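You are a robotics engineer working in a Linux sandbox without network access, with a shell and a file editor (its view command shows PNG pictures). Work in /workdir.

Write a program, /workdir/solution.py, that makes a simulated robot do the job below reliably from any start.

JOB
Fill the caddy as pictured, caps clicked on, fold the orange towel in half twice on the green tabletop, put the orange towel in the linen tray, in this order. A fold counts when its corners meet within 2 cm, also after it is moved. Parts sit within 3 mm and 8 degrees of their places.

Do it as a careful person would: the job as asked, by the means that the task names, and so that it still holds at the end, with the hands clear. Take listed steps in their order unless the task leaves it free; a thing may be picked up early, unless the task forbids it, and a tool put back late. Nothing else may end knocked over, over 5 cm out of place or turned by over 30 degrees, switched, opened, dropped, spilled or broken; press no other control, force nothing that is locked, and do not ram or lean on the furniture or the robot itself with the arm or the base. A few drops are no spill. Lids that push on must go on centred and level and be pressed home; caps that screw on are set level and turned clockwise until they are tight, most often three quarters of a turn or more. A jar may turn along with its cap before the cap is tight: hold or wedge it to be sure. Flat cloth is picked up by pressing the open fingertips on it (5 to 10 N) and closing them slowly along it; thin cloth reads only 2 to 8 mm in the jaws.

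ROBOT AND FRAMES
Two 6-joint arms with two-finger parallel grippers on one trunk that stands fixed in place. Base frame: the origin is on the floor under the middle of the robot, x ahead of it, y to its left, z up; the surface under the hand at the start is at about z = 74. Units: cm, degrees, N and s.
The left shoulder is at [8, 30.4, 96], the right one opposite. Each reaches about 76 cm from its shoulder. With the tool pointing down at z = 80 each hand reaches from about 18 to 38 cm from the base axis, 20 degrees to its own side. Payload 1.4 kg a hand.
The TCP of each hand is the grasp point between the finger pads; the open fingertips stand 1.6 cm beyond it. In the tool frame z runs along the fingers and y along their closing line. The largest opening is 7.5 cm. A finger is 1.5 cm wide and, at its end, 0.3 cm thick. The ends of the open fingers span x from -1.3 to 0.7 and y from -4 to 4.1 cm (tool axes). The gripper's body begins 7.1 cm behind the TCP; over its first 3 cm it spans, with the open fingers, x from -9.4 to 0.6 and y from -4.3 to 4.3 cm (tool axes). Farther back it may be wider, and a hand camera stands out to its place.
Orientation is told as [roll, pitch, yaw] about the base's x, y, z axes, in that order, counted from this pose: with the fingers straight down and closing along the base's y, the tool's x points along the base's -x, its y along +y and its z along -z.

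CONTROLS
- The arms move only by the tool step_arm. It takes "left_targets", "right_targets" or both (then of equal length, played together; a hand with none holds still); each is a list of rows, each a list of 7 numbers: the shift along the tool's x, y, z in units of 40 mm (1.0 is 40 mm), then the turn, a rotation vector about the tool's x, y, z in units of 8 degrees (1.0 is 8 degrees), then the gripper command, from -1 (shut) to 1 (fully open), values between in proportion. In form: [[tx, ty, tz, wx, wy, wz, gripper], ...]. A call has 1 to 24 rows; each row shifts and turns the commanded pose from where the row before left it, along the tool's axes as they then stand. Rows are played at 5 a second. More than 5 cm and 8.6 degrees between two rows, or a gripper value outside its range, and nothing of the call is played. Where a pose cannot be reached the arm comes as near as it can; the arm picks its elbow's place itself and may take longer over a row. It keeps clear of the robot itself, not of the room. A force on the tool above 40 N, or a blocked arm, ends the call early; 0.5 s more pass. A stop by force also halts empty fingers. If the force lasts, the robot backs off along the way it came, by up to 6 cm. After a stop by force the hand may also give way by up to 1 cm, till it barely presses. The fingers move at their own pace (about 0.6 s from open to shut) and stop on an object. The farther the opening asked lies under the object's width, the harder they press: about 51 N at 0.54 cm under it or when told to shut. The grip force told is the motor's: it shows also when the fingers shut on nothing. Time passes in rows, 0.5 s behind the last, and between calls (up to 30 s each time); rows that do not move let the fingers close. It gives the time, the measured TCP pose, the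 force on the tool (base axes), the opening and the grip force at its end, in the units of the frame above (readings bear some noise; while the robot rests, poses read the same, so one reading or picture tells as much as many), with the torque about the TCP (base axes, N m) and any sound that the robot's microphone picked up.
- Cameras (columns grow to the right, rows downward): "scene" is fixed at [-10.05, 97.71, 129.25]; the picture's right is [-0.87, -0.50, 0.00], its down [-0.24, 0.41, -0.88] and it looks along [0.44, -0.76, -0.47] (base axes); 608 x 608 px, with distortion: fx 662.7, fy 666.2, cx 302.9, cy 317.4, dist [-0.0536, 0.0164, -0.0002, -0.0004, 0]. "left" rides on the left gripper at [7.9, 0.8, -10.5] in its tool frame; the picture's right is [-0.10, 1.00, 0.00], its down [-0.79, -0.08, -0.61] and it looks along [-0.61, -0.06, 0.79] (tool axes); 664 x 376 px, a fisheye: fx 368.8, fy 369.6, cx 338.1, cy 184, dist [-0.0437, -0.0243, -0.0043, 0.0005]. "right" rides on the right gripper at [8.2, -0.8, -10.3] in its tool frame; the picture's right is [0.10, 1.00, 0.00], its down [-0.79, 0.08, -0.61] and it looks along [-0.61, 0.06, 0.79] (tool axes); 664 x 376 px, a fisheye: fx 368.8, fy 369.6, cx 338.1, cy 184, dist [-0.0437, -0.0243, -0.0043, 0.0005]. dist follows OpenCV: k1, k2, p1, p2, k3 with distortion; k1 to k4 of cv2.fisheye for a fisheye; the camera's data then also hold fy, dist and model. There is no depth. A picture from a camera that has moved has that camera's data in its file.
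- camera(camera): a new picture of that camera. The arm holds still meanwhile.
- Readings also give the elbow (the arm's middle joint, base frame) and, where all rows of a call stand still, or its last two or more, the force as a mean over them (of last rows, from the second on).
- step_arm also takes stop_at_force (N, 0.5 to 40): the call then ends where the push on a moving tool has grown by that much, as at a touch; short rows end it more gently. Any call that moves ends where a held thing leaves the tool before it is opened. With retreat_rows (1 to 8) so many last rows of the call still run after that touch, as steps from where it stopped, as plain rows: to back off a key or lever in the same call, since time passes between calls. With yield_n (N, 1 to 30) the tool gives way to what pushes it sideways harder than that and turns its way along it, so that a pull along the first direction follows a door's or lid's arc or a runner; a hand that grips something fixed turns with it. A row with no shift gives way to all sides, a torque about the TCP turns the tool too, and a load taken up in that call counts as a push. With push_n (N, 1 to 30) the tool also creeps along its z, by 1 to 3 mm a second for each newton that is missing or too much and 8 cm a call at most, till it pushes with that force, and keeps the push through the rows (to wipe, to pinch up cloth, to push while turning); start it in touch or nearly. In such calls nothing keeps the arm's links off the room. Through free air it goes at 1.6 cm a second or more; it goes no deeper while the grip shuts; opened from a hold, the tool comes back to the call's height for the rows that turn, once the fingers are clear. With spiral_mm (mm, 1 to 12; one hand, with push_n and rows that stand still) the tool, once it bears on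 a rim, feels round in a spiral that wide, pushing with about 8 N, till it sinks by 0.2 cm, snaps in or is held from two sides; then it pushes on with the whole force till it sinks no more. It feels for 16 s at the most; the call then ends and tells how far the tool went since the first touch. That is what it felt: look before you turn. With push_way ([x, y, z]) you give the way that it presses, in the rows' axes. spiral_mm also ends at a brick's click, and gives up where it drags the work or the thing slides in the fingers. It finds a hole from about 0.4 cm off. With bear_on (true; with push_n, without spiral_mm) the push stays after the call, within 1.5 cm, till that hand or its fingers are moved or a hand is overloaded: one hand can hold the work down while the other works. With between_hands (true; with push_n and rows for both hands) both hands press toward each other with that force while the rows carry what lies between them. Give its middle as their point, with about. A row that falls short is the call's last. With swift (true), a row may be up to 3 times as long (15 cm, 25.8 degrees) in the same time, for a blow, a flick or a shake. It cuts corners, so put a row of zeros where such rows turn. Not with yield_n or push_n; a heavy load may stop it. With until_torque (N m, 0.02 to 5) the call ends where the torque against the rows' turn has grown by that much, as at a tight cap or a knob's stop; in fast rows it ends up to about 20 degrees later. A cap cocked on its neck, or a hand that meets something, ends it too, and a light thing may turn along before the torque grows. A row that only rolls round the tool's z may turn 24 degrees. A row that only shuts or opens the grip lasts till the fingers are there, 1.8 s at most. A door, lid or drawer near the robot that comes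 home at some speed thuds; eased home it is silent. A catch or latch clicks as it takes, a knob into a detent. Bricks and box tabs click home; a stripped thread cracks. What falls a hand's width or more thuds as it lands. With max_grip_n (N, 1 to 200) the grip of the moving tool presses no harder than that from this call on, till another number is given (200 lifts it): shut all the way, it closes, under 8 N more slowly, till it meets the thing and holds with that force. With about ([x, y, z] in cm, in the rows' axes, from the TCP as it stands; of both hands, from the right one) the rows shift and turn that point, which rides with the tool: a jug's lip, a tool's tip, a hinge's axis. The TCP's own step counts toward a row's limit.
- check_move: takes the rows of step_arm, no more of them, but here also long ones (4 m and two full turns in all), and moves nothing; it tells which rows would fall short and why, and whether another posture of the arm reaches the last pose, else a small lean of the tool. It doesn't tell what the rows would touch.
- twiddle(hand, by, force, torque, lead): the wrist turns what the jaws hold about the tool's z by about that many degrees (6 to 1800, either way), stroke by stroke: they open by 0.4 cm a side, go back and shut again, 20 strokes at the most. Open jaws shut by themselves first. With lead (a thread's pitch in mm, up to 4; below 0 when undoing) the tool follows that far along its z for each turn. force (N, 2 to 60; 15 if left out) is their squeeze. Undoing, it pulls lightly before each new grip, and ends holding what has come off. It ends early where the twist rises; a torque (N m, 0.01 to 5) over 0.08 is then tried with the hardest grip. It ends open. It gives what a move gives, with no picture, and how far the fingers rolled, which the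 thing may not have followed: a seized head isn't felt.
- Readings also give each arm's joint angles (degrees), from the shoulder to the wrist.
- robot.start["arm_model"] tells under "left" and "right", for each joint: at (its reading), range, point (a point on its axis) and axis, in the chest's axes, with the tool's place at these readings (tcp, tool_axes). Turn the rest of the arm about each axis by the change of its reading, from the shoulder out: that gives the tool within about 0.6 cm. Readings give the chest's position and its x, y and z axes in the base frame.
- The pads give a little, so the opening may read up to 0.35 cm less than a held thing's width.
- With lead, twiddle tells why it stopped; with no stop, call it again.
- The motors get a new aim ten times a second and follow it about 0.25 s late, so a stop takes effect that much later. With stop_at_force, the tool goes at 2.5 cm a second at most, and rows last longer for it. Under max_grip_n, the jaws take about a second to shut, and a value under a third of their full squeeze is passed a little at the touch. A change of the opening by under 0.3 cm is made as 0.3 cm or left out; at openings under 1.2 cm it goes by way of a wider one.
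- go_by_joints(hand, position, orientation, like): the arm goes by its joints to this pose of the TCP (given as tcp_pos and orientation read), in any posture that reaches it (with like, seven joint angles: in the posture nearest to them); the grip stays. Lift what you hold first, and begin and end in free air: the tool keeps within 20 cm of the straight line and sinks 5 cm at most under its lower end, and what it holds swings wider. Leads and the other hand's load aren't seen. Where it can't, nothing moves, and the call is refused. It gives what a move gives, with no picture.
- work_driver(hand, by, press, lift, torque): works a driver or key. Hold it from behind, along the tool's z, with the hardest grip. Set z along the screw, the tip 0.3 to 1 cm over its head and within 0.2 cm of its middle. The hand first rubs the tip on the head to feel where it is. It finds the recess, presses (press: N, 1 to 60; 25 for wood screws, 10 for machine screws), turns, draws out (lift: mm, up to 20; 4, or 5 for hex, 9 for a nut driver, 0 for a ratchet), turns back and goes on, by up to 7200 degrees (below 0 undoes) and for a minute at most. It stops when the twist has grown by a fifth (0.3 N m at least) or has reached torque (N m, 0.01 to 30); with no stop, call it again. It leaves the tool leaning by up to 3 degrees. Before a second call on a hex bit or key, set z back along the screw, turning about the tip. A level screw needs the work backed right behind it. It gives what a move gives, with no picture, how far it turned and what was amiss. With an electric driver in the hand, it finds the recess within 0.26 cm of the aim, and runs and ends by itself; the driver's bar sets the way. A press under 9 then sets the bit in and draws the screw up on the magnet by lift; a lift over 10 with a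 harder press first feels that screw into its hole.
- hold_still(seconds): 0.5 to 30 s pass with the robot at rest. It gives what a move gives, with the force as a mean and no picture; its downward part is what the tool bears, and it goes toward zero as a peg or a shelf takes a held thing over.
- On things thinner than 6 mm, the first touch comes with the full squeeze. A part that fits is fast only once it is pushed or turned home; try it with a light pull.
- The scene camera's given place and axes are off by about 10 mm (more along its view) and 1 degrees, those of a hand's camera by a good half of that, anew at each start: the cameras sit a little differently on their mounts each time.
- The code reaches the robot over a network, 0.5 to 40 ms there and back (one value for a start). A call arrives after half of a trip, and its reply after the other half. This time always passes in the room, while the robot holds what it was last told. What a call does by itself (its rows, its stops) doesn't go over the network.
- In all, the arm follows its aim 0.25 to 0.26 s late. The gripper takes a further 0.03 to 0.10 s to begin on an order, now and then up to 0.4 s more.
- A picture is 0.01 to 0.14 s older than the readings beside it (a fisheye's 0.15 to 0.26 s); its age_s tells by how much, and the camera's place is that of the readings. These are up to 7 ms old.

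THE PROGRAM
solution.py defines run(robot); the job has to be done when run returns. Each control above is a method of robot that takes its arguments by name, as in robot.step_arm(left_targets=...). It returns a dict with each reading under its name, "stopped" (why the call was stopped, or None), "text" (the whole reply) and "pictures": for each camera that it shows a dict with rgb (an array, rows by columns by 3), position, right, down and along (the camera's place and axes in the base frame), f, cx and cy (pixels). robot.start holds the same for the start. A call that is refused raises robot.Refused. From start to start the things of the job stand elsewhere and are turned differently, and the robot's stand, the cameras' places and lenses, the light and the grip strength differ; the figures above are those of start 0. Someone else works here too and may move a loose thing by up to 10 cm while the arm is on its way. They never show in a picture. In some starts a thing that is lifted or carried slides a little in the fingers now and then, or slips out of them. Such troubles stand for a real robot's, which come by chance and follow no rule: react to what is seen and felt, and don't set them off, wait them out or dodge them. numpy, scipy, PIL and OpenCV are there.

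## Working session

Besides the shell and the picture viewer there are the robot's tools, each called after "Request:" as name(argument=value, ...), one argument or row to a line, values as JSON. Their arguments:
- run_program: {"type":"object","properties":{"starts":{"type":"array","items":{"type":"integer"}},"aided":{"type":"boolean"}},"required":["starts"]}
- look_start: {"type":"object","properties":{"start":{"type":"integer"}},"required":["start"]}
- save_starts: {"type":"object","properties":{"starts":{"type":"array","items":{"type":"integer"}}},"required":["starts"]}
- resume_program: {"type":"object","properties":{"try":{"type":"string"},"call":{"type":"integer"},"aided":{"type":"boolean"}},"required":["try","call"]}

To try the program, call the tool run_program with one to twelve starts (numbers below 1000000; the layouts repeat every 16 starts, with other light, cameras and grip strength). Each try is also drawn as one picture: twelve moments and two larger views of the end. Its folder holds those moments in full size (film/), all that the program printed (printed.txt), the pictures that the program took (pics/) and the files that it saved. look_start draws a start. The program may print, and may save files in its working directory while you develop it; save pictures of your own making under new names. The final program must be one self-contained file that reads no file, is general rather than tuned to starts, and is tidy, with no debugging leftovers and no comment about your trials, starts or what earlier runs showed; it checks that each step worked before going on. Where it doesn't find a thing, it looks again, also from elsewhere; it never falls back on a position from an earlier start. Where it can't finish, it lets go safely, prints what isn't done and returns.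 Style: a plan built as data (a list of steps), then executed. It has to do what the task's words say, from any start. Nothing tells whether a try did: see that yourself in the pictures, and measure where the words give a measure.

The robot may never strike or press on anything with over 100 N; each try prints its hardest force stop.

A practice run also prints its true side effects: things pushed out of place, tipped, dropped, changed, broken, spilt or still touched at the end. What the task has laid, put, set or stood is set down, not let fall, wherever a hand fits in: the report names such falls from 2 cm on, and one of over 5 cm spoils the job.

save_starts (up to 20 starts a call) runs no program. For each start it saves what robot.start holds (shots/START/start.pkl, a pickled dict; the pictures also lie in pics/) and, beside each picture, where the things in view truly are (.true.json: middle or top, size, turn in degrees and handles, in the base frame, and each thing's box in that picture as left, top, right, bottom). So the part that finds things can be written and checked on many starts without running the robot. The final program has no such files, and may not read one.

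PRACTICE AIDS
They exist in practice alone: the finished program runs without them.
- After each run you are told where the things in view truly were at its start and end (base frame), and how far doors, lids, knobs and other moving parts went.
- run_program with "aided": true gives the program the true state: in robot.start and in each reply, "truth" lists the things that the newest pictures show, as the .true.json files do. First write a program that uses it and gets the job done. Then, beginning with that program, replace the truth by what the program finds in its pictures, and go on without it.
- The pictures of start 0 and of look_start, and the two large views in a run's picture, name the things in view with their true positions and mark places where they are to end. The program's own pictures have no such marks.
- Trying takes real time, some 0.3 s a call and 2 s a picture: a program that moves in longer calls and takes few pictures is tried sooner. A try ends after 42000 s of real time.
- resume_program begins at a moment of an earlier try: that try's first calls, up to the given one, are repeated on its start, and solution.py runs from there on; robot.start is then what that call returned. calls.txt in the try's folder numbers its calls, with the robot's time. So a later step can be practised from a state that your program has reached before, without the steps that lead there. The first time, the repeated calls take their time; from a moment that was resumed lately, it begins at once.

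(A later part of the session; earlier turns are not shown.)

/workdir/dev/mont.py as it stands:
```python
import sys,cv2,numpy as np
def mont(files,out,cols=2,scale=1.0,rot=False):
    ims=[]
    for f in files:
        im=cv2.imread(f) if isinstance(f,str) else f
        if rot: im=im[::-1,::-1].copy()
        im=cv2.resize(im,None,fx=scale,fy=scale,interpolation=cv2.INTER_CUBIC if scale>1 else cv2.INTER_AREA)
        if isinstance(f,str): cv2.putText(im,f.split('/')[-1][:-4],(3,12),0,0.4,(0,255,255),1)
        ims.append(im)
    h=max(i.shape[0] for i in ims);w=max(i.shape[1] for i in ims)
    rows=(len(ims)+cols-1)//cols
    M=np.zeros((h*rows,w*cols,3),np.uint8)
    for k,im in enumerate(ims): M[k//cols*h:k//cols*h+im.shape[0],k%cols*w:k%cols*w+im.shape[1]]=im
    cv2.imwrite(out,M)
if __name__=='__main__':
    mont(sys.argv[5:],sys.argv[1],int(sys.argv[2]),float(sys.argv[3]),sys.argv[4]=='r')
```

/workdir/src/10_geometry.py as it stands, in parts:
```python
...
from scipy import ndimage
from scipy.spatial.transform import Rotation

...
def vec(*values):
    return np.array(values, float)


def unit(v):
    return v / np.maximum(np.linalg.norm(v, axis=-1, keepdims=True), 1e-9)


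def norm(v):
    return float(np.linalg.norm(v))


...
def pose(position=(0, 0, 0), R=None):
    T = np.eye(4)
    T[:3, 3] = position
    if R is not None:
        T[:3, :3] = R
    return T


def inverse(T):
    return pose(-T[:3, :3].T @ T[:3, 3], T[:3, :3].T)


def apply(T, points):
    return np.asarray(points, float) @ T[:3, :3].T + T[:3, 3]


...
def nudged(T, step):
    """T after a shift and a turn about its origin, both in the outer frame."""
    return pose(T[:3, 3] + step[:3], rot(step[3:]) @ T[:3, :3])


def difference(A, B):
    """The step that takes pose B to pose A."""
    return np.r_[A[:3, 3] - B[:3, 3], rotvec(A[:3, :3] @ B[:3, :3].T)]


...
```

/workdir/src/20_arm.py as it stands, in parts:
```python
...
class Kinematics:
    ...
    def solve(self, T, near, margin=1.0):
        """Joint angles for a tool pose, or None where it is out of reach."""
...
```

View /workdir/v/a.png

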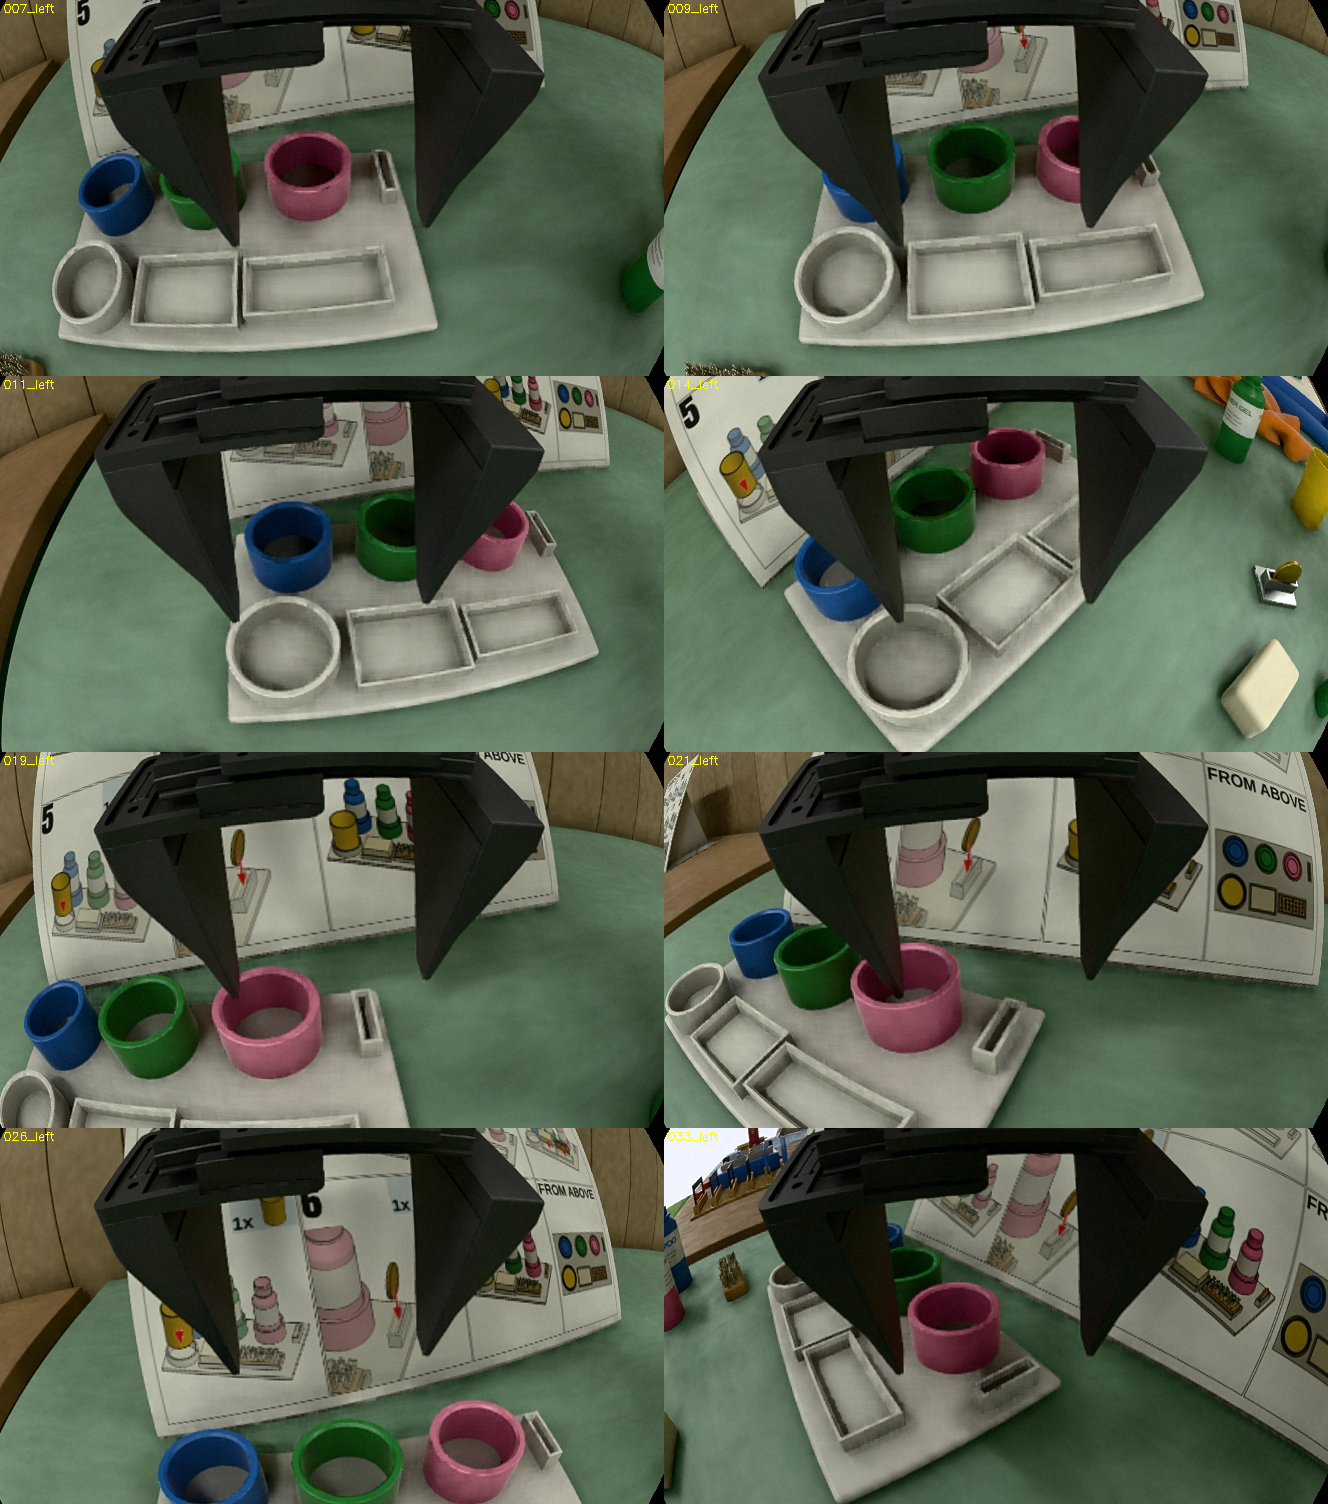

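View /workdir/v/b.png

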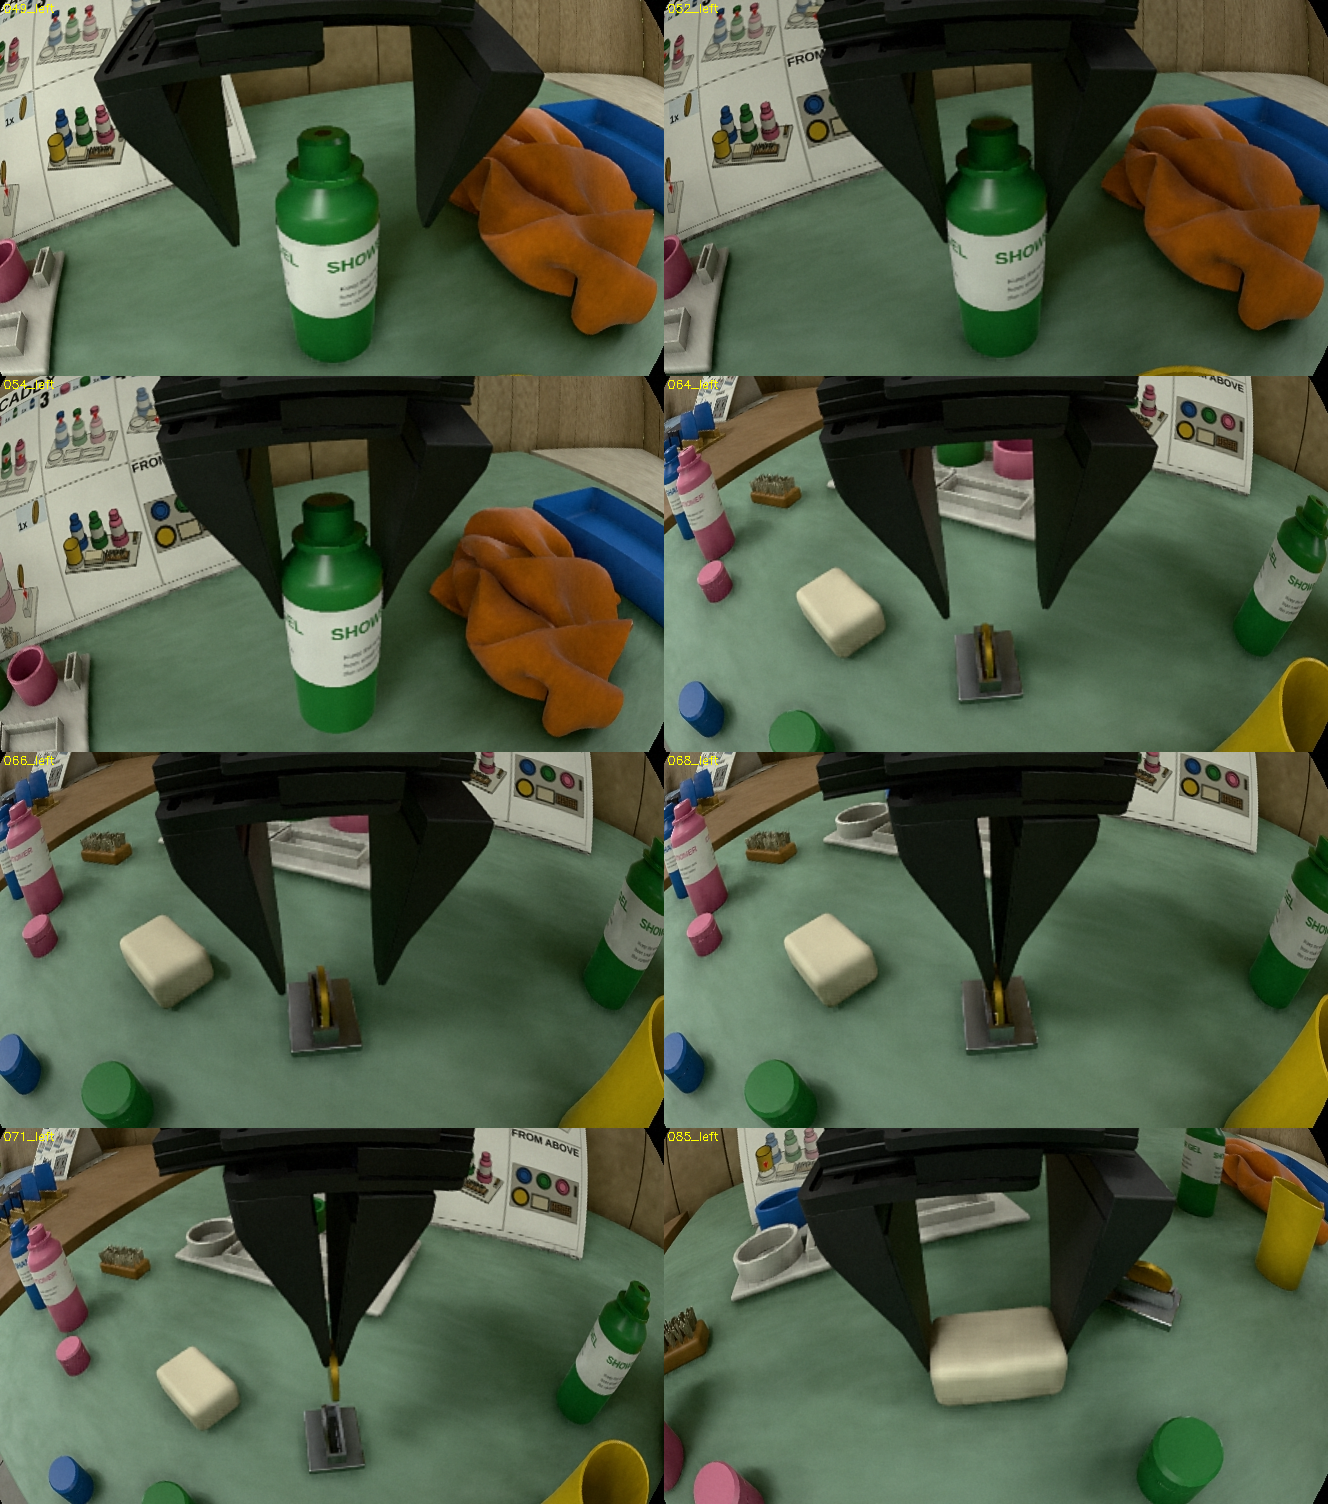

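```bash
cd /workdir; cat > dev/a4.py <<'E'
import json,pickle,numpy as np,cv2
np.set_printoptions(suppress=True,linewidth=200,precision=2)
S={};H=np.zeros((500,600));Cc=np.zeros((500,600,3))
for i in range(16):
    s=pickle.load(open(f'shots/{i}/start.pkl','rb'))
    for h in('left','right'):
        im=cv2.GaussianBlur(s['pictures'][h]['rgb'].astype(np.float32),(0,0),0.8)
        L=np.log(im+8);u=L[...,0]-L[...,1];v=L[...,2]-L[...,1]
        m=(u<-0.08)&(u>-0.6)&(v<-0.03)&(v>-0.5)&(im[...,1]>70)
        t=np.median(L[m],0);S.setdefault('table',[]).append([t[0]-t[1],t[2]-t[1],t[1]])
        F=np.dstack([u-(t[0]-t[1]),v-(t[2]-t[1]),L.max(2)-t[1]])
        x=np.clip((F[...,0]*130+270).astype(int),0,599);y=np.clip((-F[...,1]*130+180).astype(int),0,499)
        np.add.at(H,(y,x),1);np.add.at(Cc,(y,x),im)
        for th in json.load(open(f'shots/{i}/pics/000_{h}.true.json'))['things']:
            if 'box' not in th or not any(k in th['name'] for k in('cap','soap','mug','coin','towel','tray')): continue
            l,tp,r,b=th['box'];cx,cy=(l+r)//2,(tp+b)//2
            if 3<cx<660 and 3<cy<372 and im[cy,cx].max()>70: S.setdefault(th['name'],[]).append(F[cy,cx])
for k,v in S.items(): print(k,len(v),*np.percentile(v,[10,50,90],axis=0))
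im=(Cc/np.maximum(H,1)[...,None]);im=im/np.maximum(im.max(2,keepdims=True),1)*np.clip(np.log(H+1)/5,0,1)[...,None]*255
im=im[...,::-1].astype(np.uint8).copy()
for a in np.arange(-2,2.6,.5):
    cv2.line(im,(int(a*130+270),0),(int(a*130+270),499),(90,90,90));cv2.putText(im,str(a),(int(a*130+270),495),0,.4,(255,255,255))
    cv2.line(im,(0,int(-a*130+180)),(599,int(-a*130+180)),(90,90,90));cv2.putText(im,str(a),(0,int(-a*130+180)),0,.4,(255,255,255))
cv2.imwrite('v/a.png',cv2.resize(im,None,fx=1.5,fy=1.5))
E
python3 dev/a4.py
```

```text
table 32 [-0.19 -0.24  4.89] [-0.15 -0.21  4.98] [-0.12 -0.17  5.24]
guest soap 23 [0.18 0.01 0.3 ] [0.22 0.03 0.45] [0.24 0.06 0.51]
shower coin 18 [ 0.3  -1.74 -0.47] [ 0.39 -0.9  -0.31] [ 0.42 -0.36  0.04]
blue bottle cap 21 [-0.77  0.61 -0.25] [-0.51  0.69  0.03] [-0.34  0.71  0.15]
green bottle cap 27 [-0.74 -0.63 -0.44] [-0.53 -0.46 -0.15] [-0.38 -0.32 -0.01]
orange towel 32 [ 0.77 -1.43  0.02] [ 0.79 -1.22  0.22] [ 0.82 -0.63  0.37]
linen tray 7 [-0.8   0.38 -0.25] [-0.37  0.68  0.13] [-0.15  0.74  0.24]
pink bottle cap 23 [0.61 0.31 0.09] [0.7  0.35 0.36] [0.77 0.37 0.48]
tooth mug 13 [ 0.33 -2.07  0.11] [ 0.34 -1.92  0.22] [ 0.35 -1.1   0.34]
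```

View /workdir/v/a.png

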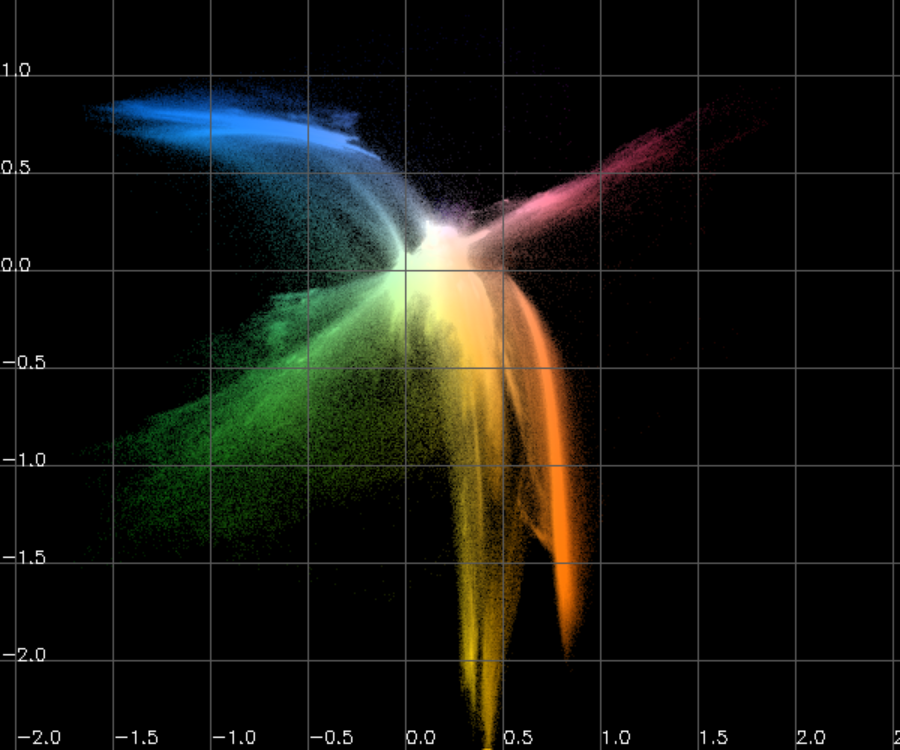

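```bash
cd /workdir && sed -i 's/^from scipy.spatial.transform import Rotation/from scipy.spatial import ConvexHull\nfrom scipy.spatial.transform import Rotation/' src/10_geometry.py && cat > src/30_vision.py <<'E'
# ---------------------------------------------------------------- pictures

OTHER, TABLE, BLUE, GREEN, PINK, ORANGE, YELLOW, WOOD, PALE, GREY, DARK, UNSEEN = range(12)
NOT_TABLE = (OTHER, YELLOW, WOOD, PALE, GREY, DARK)


class View:
    """A picture with its lens, its pose in the base frame and a colour label for each pixel."""

    def __init__(self, picture):
        self.rgb = np.asarray(picture["rgb"], np.float32)
        self.height, self.width = self.rgb.shape[:2]
        self.focal = vec(picture["f"], picture["fy"])
        self.centre = vec(picture["cx"], picture["cy"])
        self.dist = np.array(picture["dist"], float)
        self.fisheye = picture["model"] == "fisheye"
        axes = np.array([picture["right"], picture["down"], picture["along"]]).T
        self.pose = pose(picture["position"], Rotation.from_matrix(axes).as_matrix())
        self.labels = self.label_colours()

    def label_colours(self):
        """Colours are judged against the tabletop's, which takes out exposure and colour cast."""
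        level = np.log(cv2.GaussianBlur(self.rgb, (0, 0), 0.7) + 8)
        red, blue, bright = level[..., 0] - level[..., 1], level[..., 2] - level[..., 1], level.max(axis=2)
        table = (red < -0.07) & (red > -0.45) & (blue < -0.03) & (blue > -0.45) & (bright > 4.2)
        usual = (-0.16, -0.21, 5.0)
        if table.sum() > 4000:
            usual = [np.median(channel[table]) for channel in (red, blue, bright)]
        red, blue, bright = red - usual[0], blue - usual[1], bright - usual[2]
        labels = np.full(red.shape, OTHER, np.uint8)
        neutral = (red > 0.08) & (red < 0.42) & (blue > -0.16) & (blue < 0.42)
        labels[neutral] = GREY
        labels[neutral & (bright > -0.3)] = PALE
        labels[(bright < -0.55) & (red > -0.05) & (red < 0.5) & (blue > -0.25)] = DARK
        labels[(red > -0.25) & (red < 0.085) & (blue > -0.3) & (blue < 0.13) & (bright > -0.9)] = TABLE
        labels[(red > 0.15) & (blue < -0.2)] = WOOD
        labels[(red > 0.1) & (red < 0.56) & (blue < -0.6)] = YELLOW
        labels[(red > 0.6) & (blue < -0.05)] = ORANGE
        labels[(red > 0.42) & (blue > 0.13)] = PINK
        labels[(red < 0.1) & (blue - 0.25 * red > 0.42)] = BLUE
        labels[(red < -0.1) & (blue < -0.1) & (red + blue < -0.45)] = GREEN
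        self.bright, self.blue = bright, blue
        return labels

    @property
    def eye(self):
        return self.pose[:3, 3]

    def project(self, points):
        """Pixels of base-frame points; those behind or far beside the camera land outside the picture."""
        local = (np.asarray(points, float) - self.eye) @ self.pose[:3, :3]
        radius = np.maximum(np.hypot(local[..., 0], local[..., 1]), 1e-9)
        angle = np.arctan2(radius, local[..., 2])
        k = self.dist
        if self.fisheye:
            a = angle * angle
            spread = np.where(angle < 1.15, angle * (1 + a * (k[0] + a * (k[1] + a * (k[2] + a * k[3])))), 2 * angle)
        else:
            a = np.tan(np.minimum(angle, 1.0)) ** 2
            spread = np.sqrt(a) * (1 + a * (k[0] + a * k[1]))
        return self.centre + self.focal * local[..., :2] * (spread / radius)[..., None]

    def rays(self, pixels):
        flat = (np.asarray(pixels, float) - self.centre) / self.focal
        spread = np.maximum(np.linalg.norm(flat, axis=-1), 1e-9)
        k, guess = self.dist, spread
        for _ in range(12):
            a = guess * guess
            grown = 1 + a * (k[0] + a * (k[1] + (a * (k[2] + a * k[3]) if self.fisheye else 0)))
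            guess = np.minimum(spread / grown, 1.25)
        angle = guess if self.fisheye else np.arctan(guess)
        local = np.concatenate([flat * (np.sin(angle) / spread)[..., None], np.cos(angle)[..., None]], axis=-1)
        return local @ self.pose[:3, :3].T

    def on_level(self, pixels, z):
        rays = self.rays(pixels)
        return self.eye + rays * ((z - self.eye[2]) / np.minimum(rays[..., 2], -1e-3))[..., None]

    def inside(self, pixels, border=0):
        u, v = pixels[..., 0], pixels[..., 1]
        within_lens = np.linalg.norm((pixels - self.centre) / self.focal, axis=-1) < 0.93
        return (u >= border) & (v >= border) & (u <= self.width - 1 - border) & (v <= self.height - 1 - border) & within_lens

    def labels_at(self, pixels):
        u = np.clip(np.rint(pixels[..., 0]), 0, self.width - 1).astype(int)
        v = np.clip(np.rint(pixels[..., 1]), 0, self.height - 1).astype(int)
        return np.where(self.inside(pixels), self.labels[v, u], UNSEEN)

    def sample(self, image, pixels):
        pixels = pixels.astype(np.float32)
        return cv2.remap(image, pixels[..., 0], pixels[..., 1], cv2.INTER_LINEAR, borderMode=cv2.BORDER_REPLICATE)

    def find_edges(self, pixels, normals, colours, reach, against_dark):
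        """Along each normal, how far off the nearest place lies where the wanted colour ends (nan: none)."""
        offsets = np.arange(-reach - 4, reach + 4.01, 0.5)
        lines = pixels[:, None] + offsets[None, :, None] * normals[:, None]
        labels = self.labels_at(lines)
        own = (colours[:, None] >> labels.astype(int)) & 1
        unknown = (labels == UNSEEN) | ((labels == DARK) & (own == 0) & (not against_dark))
        middle = np.arange(8, len(offsets) - 8)
        before = sum(own[:, middle - k] for k in (0, 1, 3, 5))
        after = sum(own[:, middle + k] | unknown[:, middle + k] for k in (3, 5, 7))
        ends = (before == 4) & (own[:, middle + 1] == 0) & (after == 0)
        nearest = middle[np.argmin(np.where(ends, np.abs(offsets[middle]), 1e3), axis=1)]
        window = np.arange(-6, 7)
        profile = self.sample(self.rgb, lines)[np.arange(len(pixels))[:, None], nearest[:, None] + window]
        change = profile[:, -2:].mean(axis=1) - profile[:, :2].mean(axis=1)
        slope = np.einsum("nkc,nc->nk", profile[:, 2:] - profile[:, :-2], unit(change))
        weight = np.maximum(slope - 0.4 * slope.max(axis=1, keepdims=True), 0)
        found = offsets[nearest] + 0.5 * (weight @ window[1:-1]) / np.maximum(weight.sum(axis=1), 1e-6)
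        found[~ends.any(axis=1) | (np.linalg.norm(change, axis=1) < 12)] = np.nan
        return found, ~unknown[:, len(offsets) // 2 + np.arange(-6, 7, 3)].any(axis=1)


# ---------------------------------------------------------------- shapes and their outlines

class Piece:
    """A convex solid whose outline shows in the given colours."""

    def __init__(self, corners, colours, spacing=0.3):
        self.corners = np.asarray(corners, float)
        self.colours = sum(1 << colour for colour in colours)
        hull = ConvexHull(self.corners)
        self.planes = np.unique(hull.equations.round(6), axis=0)
        self.middle = self.corners.mean(axis=0)
        self.radius = np.linalg.norm(self.corners - self.middle, axis=1).max()
        rows = []
        for face, (triangle, neighbours) in enumerate(zip(hull.simplices, hull.neighbors)):
            for k, other in enumerate(neighbours):
                first, second = hull.equations[face, :3], hull.equations[other, :3]
                if other > face and first @ second < 0.9999:
                    a, b = self.corners[np.delete(triangle, k)]
                    count = max(1, round(norm(b - a) / spacing))
                    rows += [(a + (b - a) * (i + 0.5) / count, unit(b - a), first, second) for i in range(count)]
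        self.points, self.tangents, self.first, self.second = np.array(rows).transpose(1, 0, 2)

    def entry(self, eye, rays):
        """Distance at which each ray enters the solid (inf: it misses), in the solid's frame."""
        gap = -(self.planes[:, :3] @ eye + self.planes[:, 3])
        rate = rays @ self.planes[:, :3].T
        reach = gap / np.where(np.abs(rate) < 1e-9, 1e-9, rate)
        enter = np.where(rate < 0, reach, -np.inf).max(axis=1)
        leave = np.where(rate >= 0, reach, np.inf).min(axis=1)
        return np.where((enter < leave) & (leave > 0), enter, np.inf)


def turned(profile, colours, at=(0, 0), sides=36):
    """A solid of revolution from (radius, height) pairs."""
    angles = np.arange(sides) * 2 * np.pi / sides
    return Piece([(at[0] + r * math.cos(a), at[1] + r * math.sin(a), z) for r, z in profile for a in angles], colours)


def block(size, low, colours, at=(0, 0), rounding=0.0, spacing=0.3):
    signs = np.array([(x, y, z) for x in (-1, 1) for y in (-1, 1) for z in (-1, 1)], float)
    bulge = unit(np.array([(x, y, z) for x in range(3) for y in range(3) for z in range(3) if max(x, y, z) == 2], float))
    corners = (np.array(size) / 2 - rounding + rounding * (bulge if rounding else bulge[:1]))[None] * signs[:, None]
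    return Piece(corners.reshape(-1, 3) + (at[0], at[1], low + size[2] / 2), colours, spacing)


def outline(view, shape, T, others=()):
    """The visible outline of a shape at pose T: points, their pixels, outward normals and colours."""
    eye = apply(inverse(T), view.eye)
    solids = [(piece, T) for piece in shape] + [(piece, place) for pieces, place in others for piece in pieces]
    found = []
    for piece in shape:
        if not piece.colours:
            continue
        sight = piece.points - eye
        rim = (np.einsum("ij,ij->i", piece.first, sight) < 0) != (np.einsum("ij,ij->i", piece.second, sight) < 0)
        out = unit(np.cross(piece.tangents[rim], sight[rim]))
        out *= np.sign(np.einsum("ij,ij->i", out, (piece.first + piece.second)[rim]))[:, None]
        points, out, along = apply(T, piece.points[rim]), out @ T[:3, :3].T, piece.tangents[rim] @ T[:3, :3].T
        depth = np.linalg.norm(points - view.eye, axis=1)
        rays = unit(points + out * (2.0 * depth / view.focal[0])[:, None] - view.eye)
        clear = np.ones(len(points), bool)
        for solid, place in solids:
            to_middle = apply(place, solid.middle) - view.eye
            near = np.linalg.norm(np.cross(rays, to_middle), axis=1) < solid.radius
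            if solid is not piece and near.any():
                hit = solid.entry(apply(inverse(place), view.eye), rays[near] @ place[:3, :3])
                clear[near] &= np.isinf(hit) if solid.colours & piece.colours or not solid.colours else hit > depth[near] - 0.02
        found.append((points[clear], out[clear], along[clear], np.full(clear.sum(), piece.colours)))
    points, out, along, colours = (np.concatenate(column) for column in zip(*found))
    pixels = view.project(points)
    normals = unit(view.project(points + 0.01 * along) - pixels)[:, ::-1] * (1, -1)
    normals *= np.sign(np.einsum("ij,ij->i", normals, view.project(points + 0.01 * out) - pixels))[:, None]
    shown = view.inside(pixels, 3)
    return points[shown], pixels[shown], normals[shown], colours[shown]


class Fit:
    """A shape's pose as a picture shows it, with how much of the outline bears it out."""

    def __init__(self, T, information=None, matched=0, share=0.0):
        self.pose, self.matched, self.share = T, matched, share
        self.information = np.zeros((6, 6)) if information is None else information

    def good(self, matched=20, share=0.55):
        return self.matched >= matched and self.share >= share


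def stiffness(shift, turn):
    """The weight of a prior from its spreads: cm along, and degrees about, the base's axes."""
    return np.diag(1 / np.r_[np.broadcast_to(shift, 3), np.radians(np.broadcast_to(turn, 3))] ** 2)


def fit_outline(view, shape, start, prior, others=(), reach=12, against_dark=False, centre=None):
    """Move a shape from its start pose until its outline lies on the picture's colour edges."""
    T, centre = start, start if centre is None else centre
    fit = Fit(start)
    for span in [reach, reach] + [s for s in (24, 12, 6, 6) if s < reach] + [3, 3]:
        points, pixels, normals, colours = outline(view, shape, T, others)
        if len(points) < 6:
            return Fit(start)
        off, visible = view.find_edges(pixels, normals, colours, span, against_dark)
        seen = np.isfinite(off)
        if seen.sum() < 6:
            return Fit(start)
        points, pixels, normals, off = points[seen], pixels[seen], normals[seen], off[seen]
        rate = np.stack([np.einsum("ij,ij->i", view.project(points + 0.01 * axis) - pixels, normals) for axis in np.eye(3)], 1) / 0.01
        J = np.hstack([rate, np.cross(points - T[:3, 3], rate)])
        step, pull = np.zeros(6), prior @ difference(centre, T)
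        for width in (span / 2, span / 3, span / 5, span / 5):
            weight = 1 / (1 + ((off - J @ step) / width) ** 2) ** 2 / max(width, 0.8) ** 2
            information = J.T @ (J * weight[:, None])
            step = np.linalg.solve(information + prior, J.T @ (weight * off) + pull)
        T = nudged(T, step)
        matched = int((np.abs(off - J @ step) < 1.3).sum())
        fit = Fit(T, information, matched, matched / max(matched, visible.sum(), 1))
    return fit


E
cat > dev/vt.py <<'E'
import sys,pickle,time
sys.path.insert(0,'/workdir/dev')
import glob
for f in sorted(glob.glob('/workdir/src/[1-3]*.py')): exec(compile(open(f).read(),f,'exec'))
from mont import mont
np.set_printoptions(suppress=True,linewidth=200,precision=2)
PAL=np.array([[255,0,255],[110,150,110],[255,80,0],[0,200,0],[180,120,255],[0,120,255],[0,255,255],[30,70,120],[255,255,255],[140,140,140],[20,20,20],[0,0,0]],np.uint8)
def labim(v): return PAL[v.labels]
def draw(v,items,zoom=1,crop=None,im=None,edges=False):
    im=np.ascontiguousarray(v.rgb[...,::-1].astype(np.uint8)) if im is None else im
    im=cv2.resize(im,None,fx=zoom,fy=zoom,interpolation=cv2.INTER_CUBIC);allp=[]
    for shape,T in items:
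        P,u,n,c=outline(v,shape,T);allp.append(u)
        for x in u: cv2.circle(im,tuple(np.rint(((x+.5)*zoom-.5)*16).astype(int)),int(6+4*min(zoom,3)),(0,0,255),-1,cv2.LINE_AA,4)
        if edges and len(u):
            off,_=v.find_edges(u,n,c,3,True)
            for x in (u+off[:,None]*n)[np.isfinite(off)]: cv2.circle(im,tuple(np.rint(((x+.5)*zoom-.5)*16).astype(int)),14,(255,255,0),-1,cv2.LINE_AA,4)
    if crop is not None:
        c=np.vstack(allp).mean(0) if len(np.vstack(allp)) else v.centre
        im=cv2.getRectSubPix(im,(int(crop[0]*zoom),int(crop[1]*zoom)),tuple(map(float,np.rint(c*zoom))))
    return im[::-1,::-1].copy() if v.fisheye else im
E
cat > dev/a5.py <<'E'
exec(open('dev/vt.py').read())
ims=[]
for i,h in [(0,'left'),(2,'left'),(8,'left'),(9,'left'),(14,'left'),(13,'right')]:
    v=View(pickle.load(open(f'shots/{i}/start.pkl','rb'))['pictures'][h]);ims.append(labim(v))
am,log=pickle.load(open('runs/007_start13/log.pkl','rb'))
for i in (4,21): ims.append(labim(View(log[i]['pictures']['left'])))
mont(ims,'v/a.png',2,0.9,True)
E
python3 dev/a5.py
```

```text
(no output)
```

View /workdir/v/a.png

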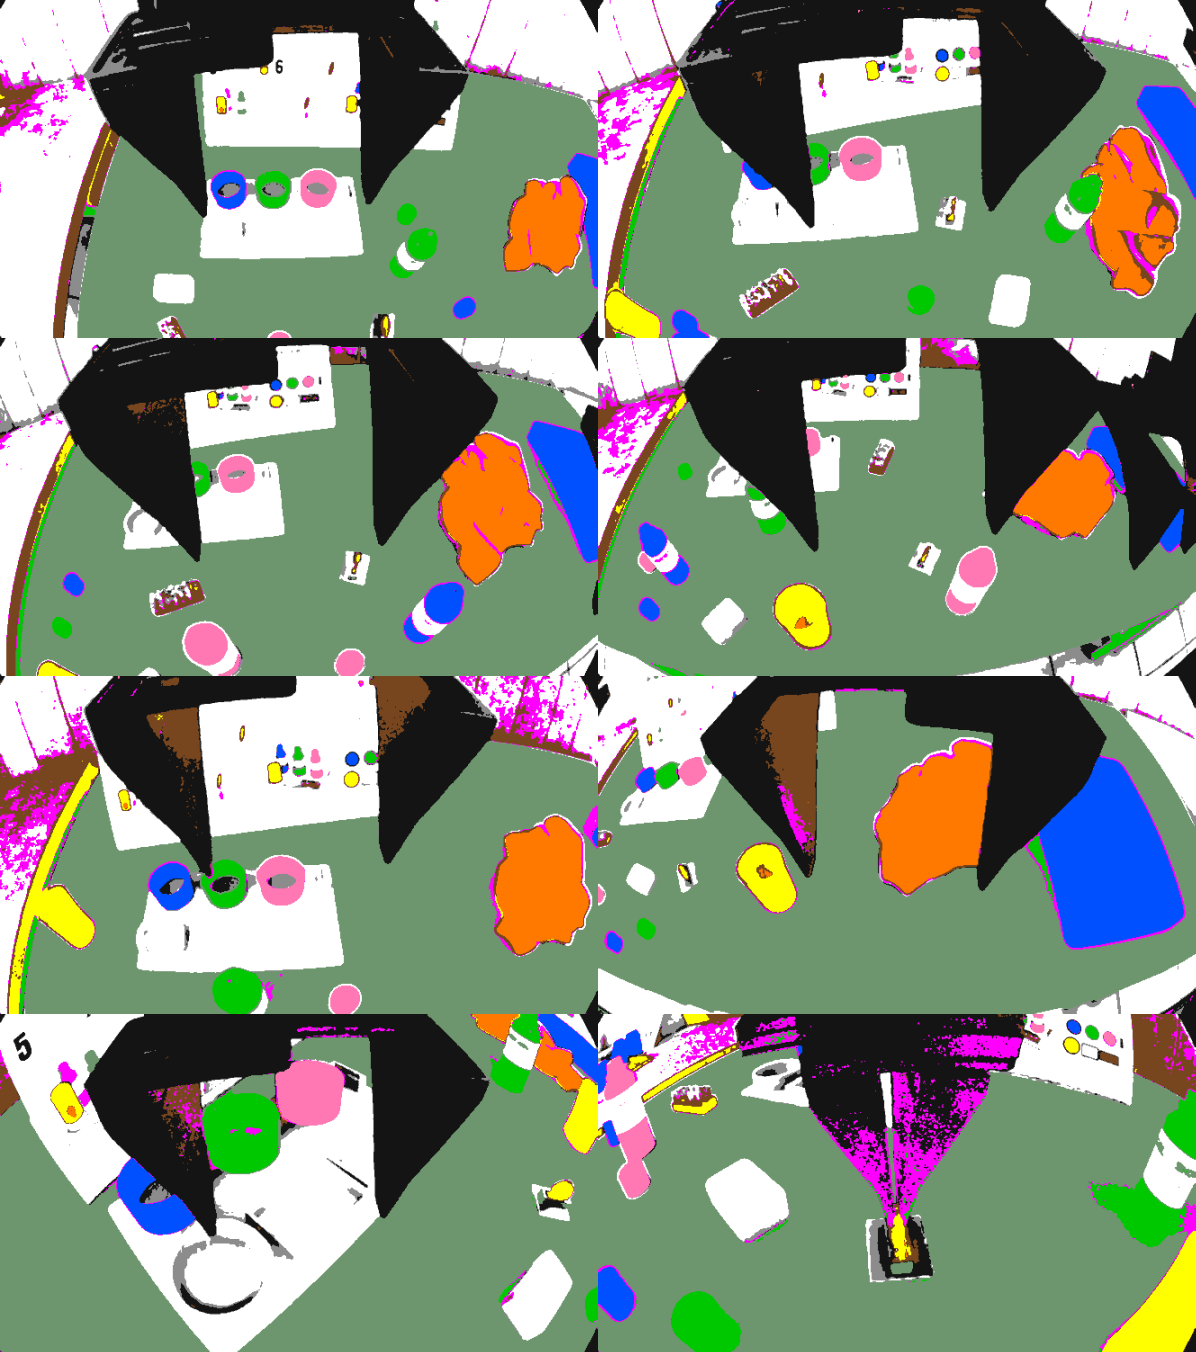

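```bash
cd /workdir; cat > dev/a5.py <<'E'
exec(open('dev/vt.py').read())
am,log=pickle.load(open('runs/007_start13/log.pkl','rb'))
v=View(log[21]['pictures']['left'])
im=v.rgb[::-1,::-1];L=np.log(cv2.GaussianBlur(im.copy(),(0,0),.7)+8)
t=np.median(L[v.labels[::-1,::-1]==TABLE],0);print(np.exp(t)-8)
F=np.dstack([L[...,0]-L[...,1]-t[0]+t[1],L[...,2]-L[...,1]-t[2]+t[1],L.max(2)-t[1]])
for x in range(560,630,5): print(x,im[215,x],F[215,x])
for p in[(330,110),(338,116),(360,120),(150,370),(150,290),(150,360)]: print(p,im[p[0],p[1]],F[p[0],p[1]])
E
python3 dev/a5.py
```

```text
[ 93.79 118.49  93.7 ]
560 [39. 59. 33.] [-0.14 -0.28 -0.65]
565 [33. 54. 27.] [-0.17 -0.34 -0.71]
570 [30. 49. 25.] [-0.17 -0.34 -0.77]
575 [28. 47. 20.] [-0.19 -0.43 -0.82]
580 [23. 41. 16.] [-0.24 -0.47 -0.93]
585 [18. 37. 13.] [-0.35 -0.53 -1.  ]
590 [ 6. 49. 12.] [-1.17 -0.82 -0.8 ]
595 [ 2. 52. 10.] [-1.49 -0.93 -0.74]
600 [ 7. 58. 16.] [-1.33 -0.83 -0.66]
605 [ 5. 60. 16.] [-1.45 -0.87 -0.63]
610 [ 2. 58. 10.] [-1.57 -1.01 -0.64]
615 [ 7. 62. 15.] [-1.4  -0.92 -0.6 ]
620 [ 6. 61. 13.] [-1.4  -0.98 -0.61]
625 [ 8. 62. 15.] [-1.33 -0.94 -0.6 ]
(330, 110) [ 63. 119.  69.] [-0.37 -0.29 -0.  ]
(338, 116) [ 62. 119.  69.] [-0.37 -0.28  0.01]
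(360, 120) [40. 87. 44.] [-0.51 -0.41 -0.32]
(150, 370) [13. 21. 10.] [-0.09 -0.23 -1.48]
(150, 290) [15. 23. 14.] [-0.07 -0.13 -1.4 ]
(150, 360) [15. 21. 12.] [-0.03 -0.18 -1.48]
```

```bash
cd /workdir; python3 - <<'E'
s=open('src/30_vision.py').read()
a=s.index("        neutral = ");b=s.index("        self.bright, self.blue")
s=s[:a]+'''        neutral = (red > 0.08) & (red < 0.42) & (blue > -0.16) & (blue < 0.42)
        labels[neutral] = GREY
        labels[neutral & (bright > -0.3)] = PALE
        labels[(bright < -0.55) & (red > -0.05) & (red < 0.5) & (blue > -0.25)] = DARK
        labels[(red < 0.085) & (blue < 0.13) & (blue > -0.6)] = TABLE
        labels[(red > 0.15) & (blue < -0.2)] = WOOD
        labels[(bright < -1.05) | ((bright < -0.7) & (red > 0.085))] = DARK
        labels[(red > 0.1) & (red < 0.62) & (blue < -0.6 + 0.3 * shade)] = YELLOW
        labels[(red > 0.56 - 0.15 * shade) & (blue < 0.08)] = ORANGE
        labels[(red > 0.42 - 0.1 * shade) & (blue > 0.13)] = PINK
        labels[(red < 0.1) & (blue - 0.25 * red > 0.42)] = BLUE
        labels[(red < -0.1) & (blue < -0.1) & (red + blue < -0.42 + 0.65 * shade)] = GREEN
'''+s[b:]
s=s.replace("        labels = np.full(red.shape","        shade = np.minimum(bright, 0)\n        labels = np.full(red.shape")
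open('src/30_vision.py','w').write(s)
E
cat > dev/a6.py <<'E'
exec(open('dev/vt.py').read())
am,log=pickle.load(open('runs/007_start13/log.pkl','rb'))
V=[View(l['pictures']['left']) for l in log[:13]]
am,rec=pickle.load(open('runs/005_start13/cal.pkl','rb'))
V+=[View(d['pic']) for d in rec[:46] if 'pic' in d][::2]
PL=(PALE,GREY)
def caddy(d):
    return [block((12.4,21.6,d[0]),0,PL)]+[turned([(d[1],d[0]),(d[1],d[2]-0.08),(d[1]-.08,d[2])],(c,),(d[3],y)) for c,y in zip((BLUE,GREEN,PINK),d[4:7])]+[turned([(2.9,.4),(2.9,2.0)],(),(-2.6,7.6))]
d=np.array([0.4,2.45,3.4,3.5,7.4,1.0,-5.4])
T=[pose((55,36.5,74)) for v in V]
for it in range(5):
    S=caddy(d);H=np.zeros((7,7));g=np.zeros(7);rs=[]
    for k,v in enumerate(V):
        f=fit_outline(v,S,T[k],stiffness(3,10),reach=24 if it==0 else 6);T[k]=f.pose
        if it==4: print(k,f.matched,'%.2f'%f.share,difference(T[k],pose((55,36.5,74)))*[1,1,1,57.3,57.3,57.3])
        if not f.good(80): continue
        Js=[];r=[]
        for j in range(4):
            P,u,n,c=outline(v,[S[j]],T[k],[([p for p in S if p is not S[j]],T[k])])
            if len(u)<3: continue
            off,_=v.find_edges(u,n,c,3,False);ok=np.abs(off)<1.5;P,u,n,off=P[ok],u[ok],n[ok],off[ok]
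            rate=np.stack([np.einsum("ij,ij->i",v.project(P+0.01*a)-u,n) for a in np.eye(3)],1)/0.01
            l=apply(inverse(T[k]),P);D=np.zeros((len(P),7));rl=rate@T[k][:3,:3]
            if j==0: D[:,0]=rl[:,2]*l[:,2]/d[0]
            else:
                rad=unit(l[:,:2]-[d[3],d[3+j]]);D[:,1]=(rad*rl[:,:2]).sum(1);f_=(l[:,2]-d[0])/(d[2]-d[0]);D[:,2]=rl[:,2]*f_;D[:,0]=rl[:,2]*(1-f_);D[:,3]=rl[:,0];D[:,3+j]=rl[:,1]
            Js.append(np.hstack([rate,np.cross(P-T[k][:3,3],rate),D]));r.append(off)
        J=np.vstack(Js);r=np.concatenate(r);A=J.T@J;b=J.T@r;K=A[6:,:6]@np.linalg.inv(A[:6,:6])
        H+=A[6:,6:]-K@A[:6,6:];g+=b[6:]-K@b[:6];rs.append(r)
    d=d+np.linalg.solve(H+np.eye(7),g);print(d.round(3).tolist(),np.concatenate(rs).std())
pickle.dump((V,T),open('v/cad.pkl','wb'))
mont([draw(V[k],[(S,T[k])],2,(450,280),edges=True) for k in (2,7)],'v/a.png',1)
E
time python3 dev/a6.py
```

```text
[0.396, 2.401, 3.26, 3.374, 7.301, 0.992, -5.296] 0.5087917025498593
[0.328, 2.384, 3.126, 3.331, 7.242, 0.98, -5.251] 0.4923594278004018
[0.311, 2.382, 3.098, 3.323, 7.231, 0.971, -5.246] 0.437065869774512
[0.319, 2.382, 3.103, 3.321, 7.231, 0.969, -5.247] 0.4325665466803214
0 223 0.91 [-0.15 -0.05 -0.61 -0.51  1.46  0.56]
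1 220 0.96 [ 0.02 -0.   -0.55 -0.53  1.28  0.59]
2 171 0.89 [ 0.06 -0.03 -0.5  -0.76  1.13  0.47]
3 171 0.93 [ 0.09 -0.14 -0.45 -0.69  1.14  0.5 ]
4 124 0.88 [-0.01 -0.33 -0.44  0.04  2.27  0.3 ]
5 156 0.87 [ 0.12 -0.18 -0.45 -0.7   0.89  0.29]
6 133 0.86 [ 0.26 -0.24 -0.34 -0.92  1.59 -0.27]
7 154 0.93 [ 0.41  0.01 -0.39 -0.63  1.16  0.16]
8 131 0.86 [ 0.33  0.   -0.32 -0.89  1.54  0.21]
9 118 0.82 [ 0.36 -0.13 -0.29 -0.74  1.51  0.22]
10 123 0.75 [ 0.39 -0.19 -0.22 -0.62  1.73  0.26]
11 121 0.85 [ 0.51 -0.28 -0.4  -0.69  0.94  0.09]
12 182 0.95 [ 0.24  0.21 -0.46 -0.19  0.6   0.2 ]
13 247 0.93 [ 0.33  0.04 -0.73 -0.61  1.44  0.47]
14 177 0.89 [ 0.13  0.22 -0.95 -0.8   1.93  0.29]
15 223 0.92 [ 0.05  0.03 -0.95 -0.89  1.69  0.41]
16 213 0.95 [ 0.05 -0.4  -0.85 -0.7   2.39 -0.19]
17 204 0.86 [ 0.48 -0.62 -1.03 -0.74  2.19  0.12]
18 174 0.90 [ 0.27  0.02 -0.79 -0.92  2.2   0.09]
19 25 0.78 [ 0.33 -0.16 -0.58 -0.38 -0.17  0.39]
20 161 0.97 [-0.13 -0.44 -1.04 -0.45  2.29  0.9 ]
21 186 0.89 [-0.38 -0.83 -0.88 -0.94  2.11  0.22]
22 183 0.98 [-0.12  0.03 -0.9  -1.06  2.35 -0.01]
23 164 0.93 [ 0.1   0.08 -0.65 -0.8   1.26 -0.26]
24 257 0.92 [ 0.43 -0.28 -1.08 -0.97  1.54  0.41]
25 178 0.90 [-0.14  0.37 -0.56 -1.    2.1  -0.12]
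26 138 0.90 [ 0.19 -0.15 -1.   -0.48  1.96  0.57]
27 227 0.95 [-0.35  0.07 -0.97 -0.36  2.05  0.43]
28 210 0.89 [ 0.22 -0.38 -1.21 -1.5   2.27 -0.26]
29 232 0.94 [ 0.04  0.02 -0.75 -0.73  1.84  0.09]
30 135 0.82 [ 0.26 -0.62 -0.52 -0.69  2.03  0.14]
31 210 0.86 [-0.23 -0.33 -1.1  -1.4   2.55 -0.56]
32 180 0.90 [-0.09 -0.02 -1.18 -1.8   2.33 -0.37]
33 169 0.88 [ 0.13  0.34 -1.31 -0.8   2.03 -0.09]
34 160 0.92 [ 0.11 -0.01 -0.59 -0.87  1.09  0.25]
35 182 0.91 [-0.39 -0.22 -1.03 -0.7   2.14  0.62]
[0.317, 2.381, 3.102, 3.319, 7.231, 0.967, -5.248] 0.43338105972541835
real	0m5.856s
user	0m5.035s
sys	0m0.707s
```

View /workdir/v/a.png

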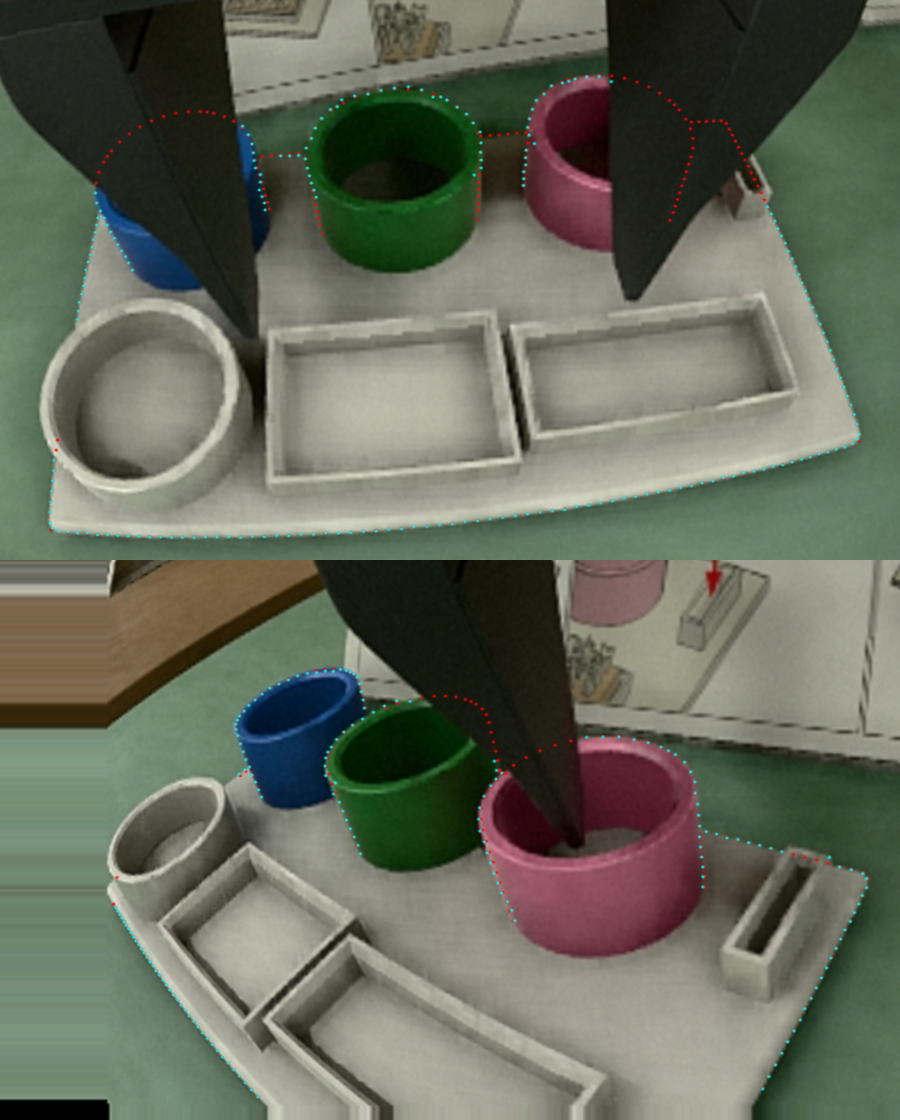

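```bash
cd /workdir; sed -i 's/else hit > depth\[near\] - 0.02/else hit > depth[near] - 0.4/' src/30_vision.py; python3 dev/a6.py | cut -c1-90 | awk 'NR<5||NR%4==1'; python3 - <<'E'
import cv2
im=cv2.imread('/workdir/runs/007_start13/pics/033_left.png')[::-1,::-1]
im2=cv2.imread('/workdir/runs/007_start13/pics/021_left.png')[::-1,::-1]
import numpy as np
cv2.imwrite('/workdir/v/b.png',np.hstack([cv2.resize(x,None,fx=4,fy=4,interpolation=cv2.INTER_CUBIC) for x in(im[215:375,260:410],im2[215:375,250:400])]))
E
```

```text
[0.458, 2.402, 3.265, 3.393, 7.323, 1.009, -5.288] 0.5199700367485087
[0.463, 2.39, 3.195, 3.366, 7.294, 1.006, -5.256] 0.4923931894934493
[0.48, 2.387, 3.196, 3.357, 7.283, 1.002, -5.253] 0.4389743655808213
[0.482, 2.386, 3.197, 3.353, 7.278, 0.998, -5.254] 0.4335093677388645
0 264 0.92 [-0.13 -0.04 -0.76 -0.5   1.8   0.55]
4 147 0.91 [-0.08 -0.35 -0.4   0.61  4.38  0.46]
8 155 0.90 [ 0.33  0.01 -0.45 -0.92  1.75  0.15]
12 196 0.94 [ 0.24  0.3  -0.6  -0.05  0.8   0.22]
16 256 0.97 [ 0.14 -0.42 -1.05 -0.61  2.68 -0.15]
20 184 0.98 [ 0.01 -0.44 -1.23 -0.43  2.63  0.91]
24 297 0.92 [ 0.53 -0.28 -1.26 -0.9   2.    0.41]
28 252 0.91 [ 0.4  -0.41 -1.4  -1.56  2.54 -0.47]
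32 211 0.90 [ 0.12  0.01 -1.44 -1.18  2.4   0.21]
[0.487, 2.386, 3.201, 3.351, 7.278, 0.998, -5.254] 0.4319345091458245
```

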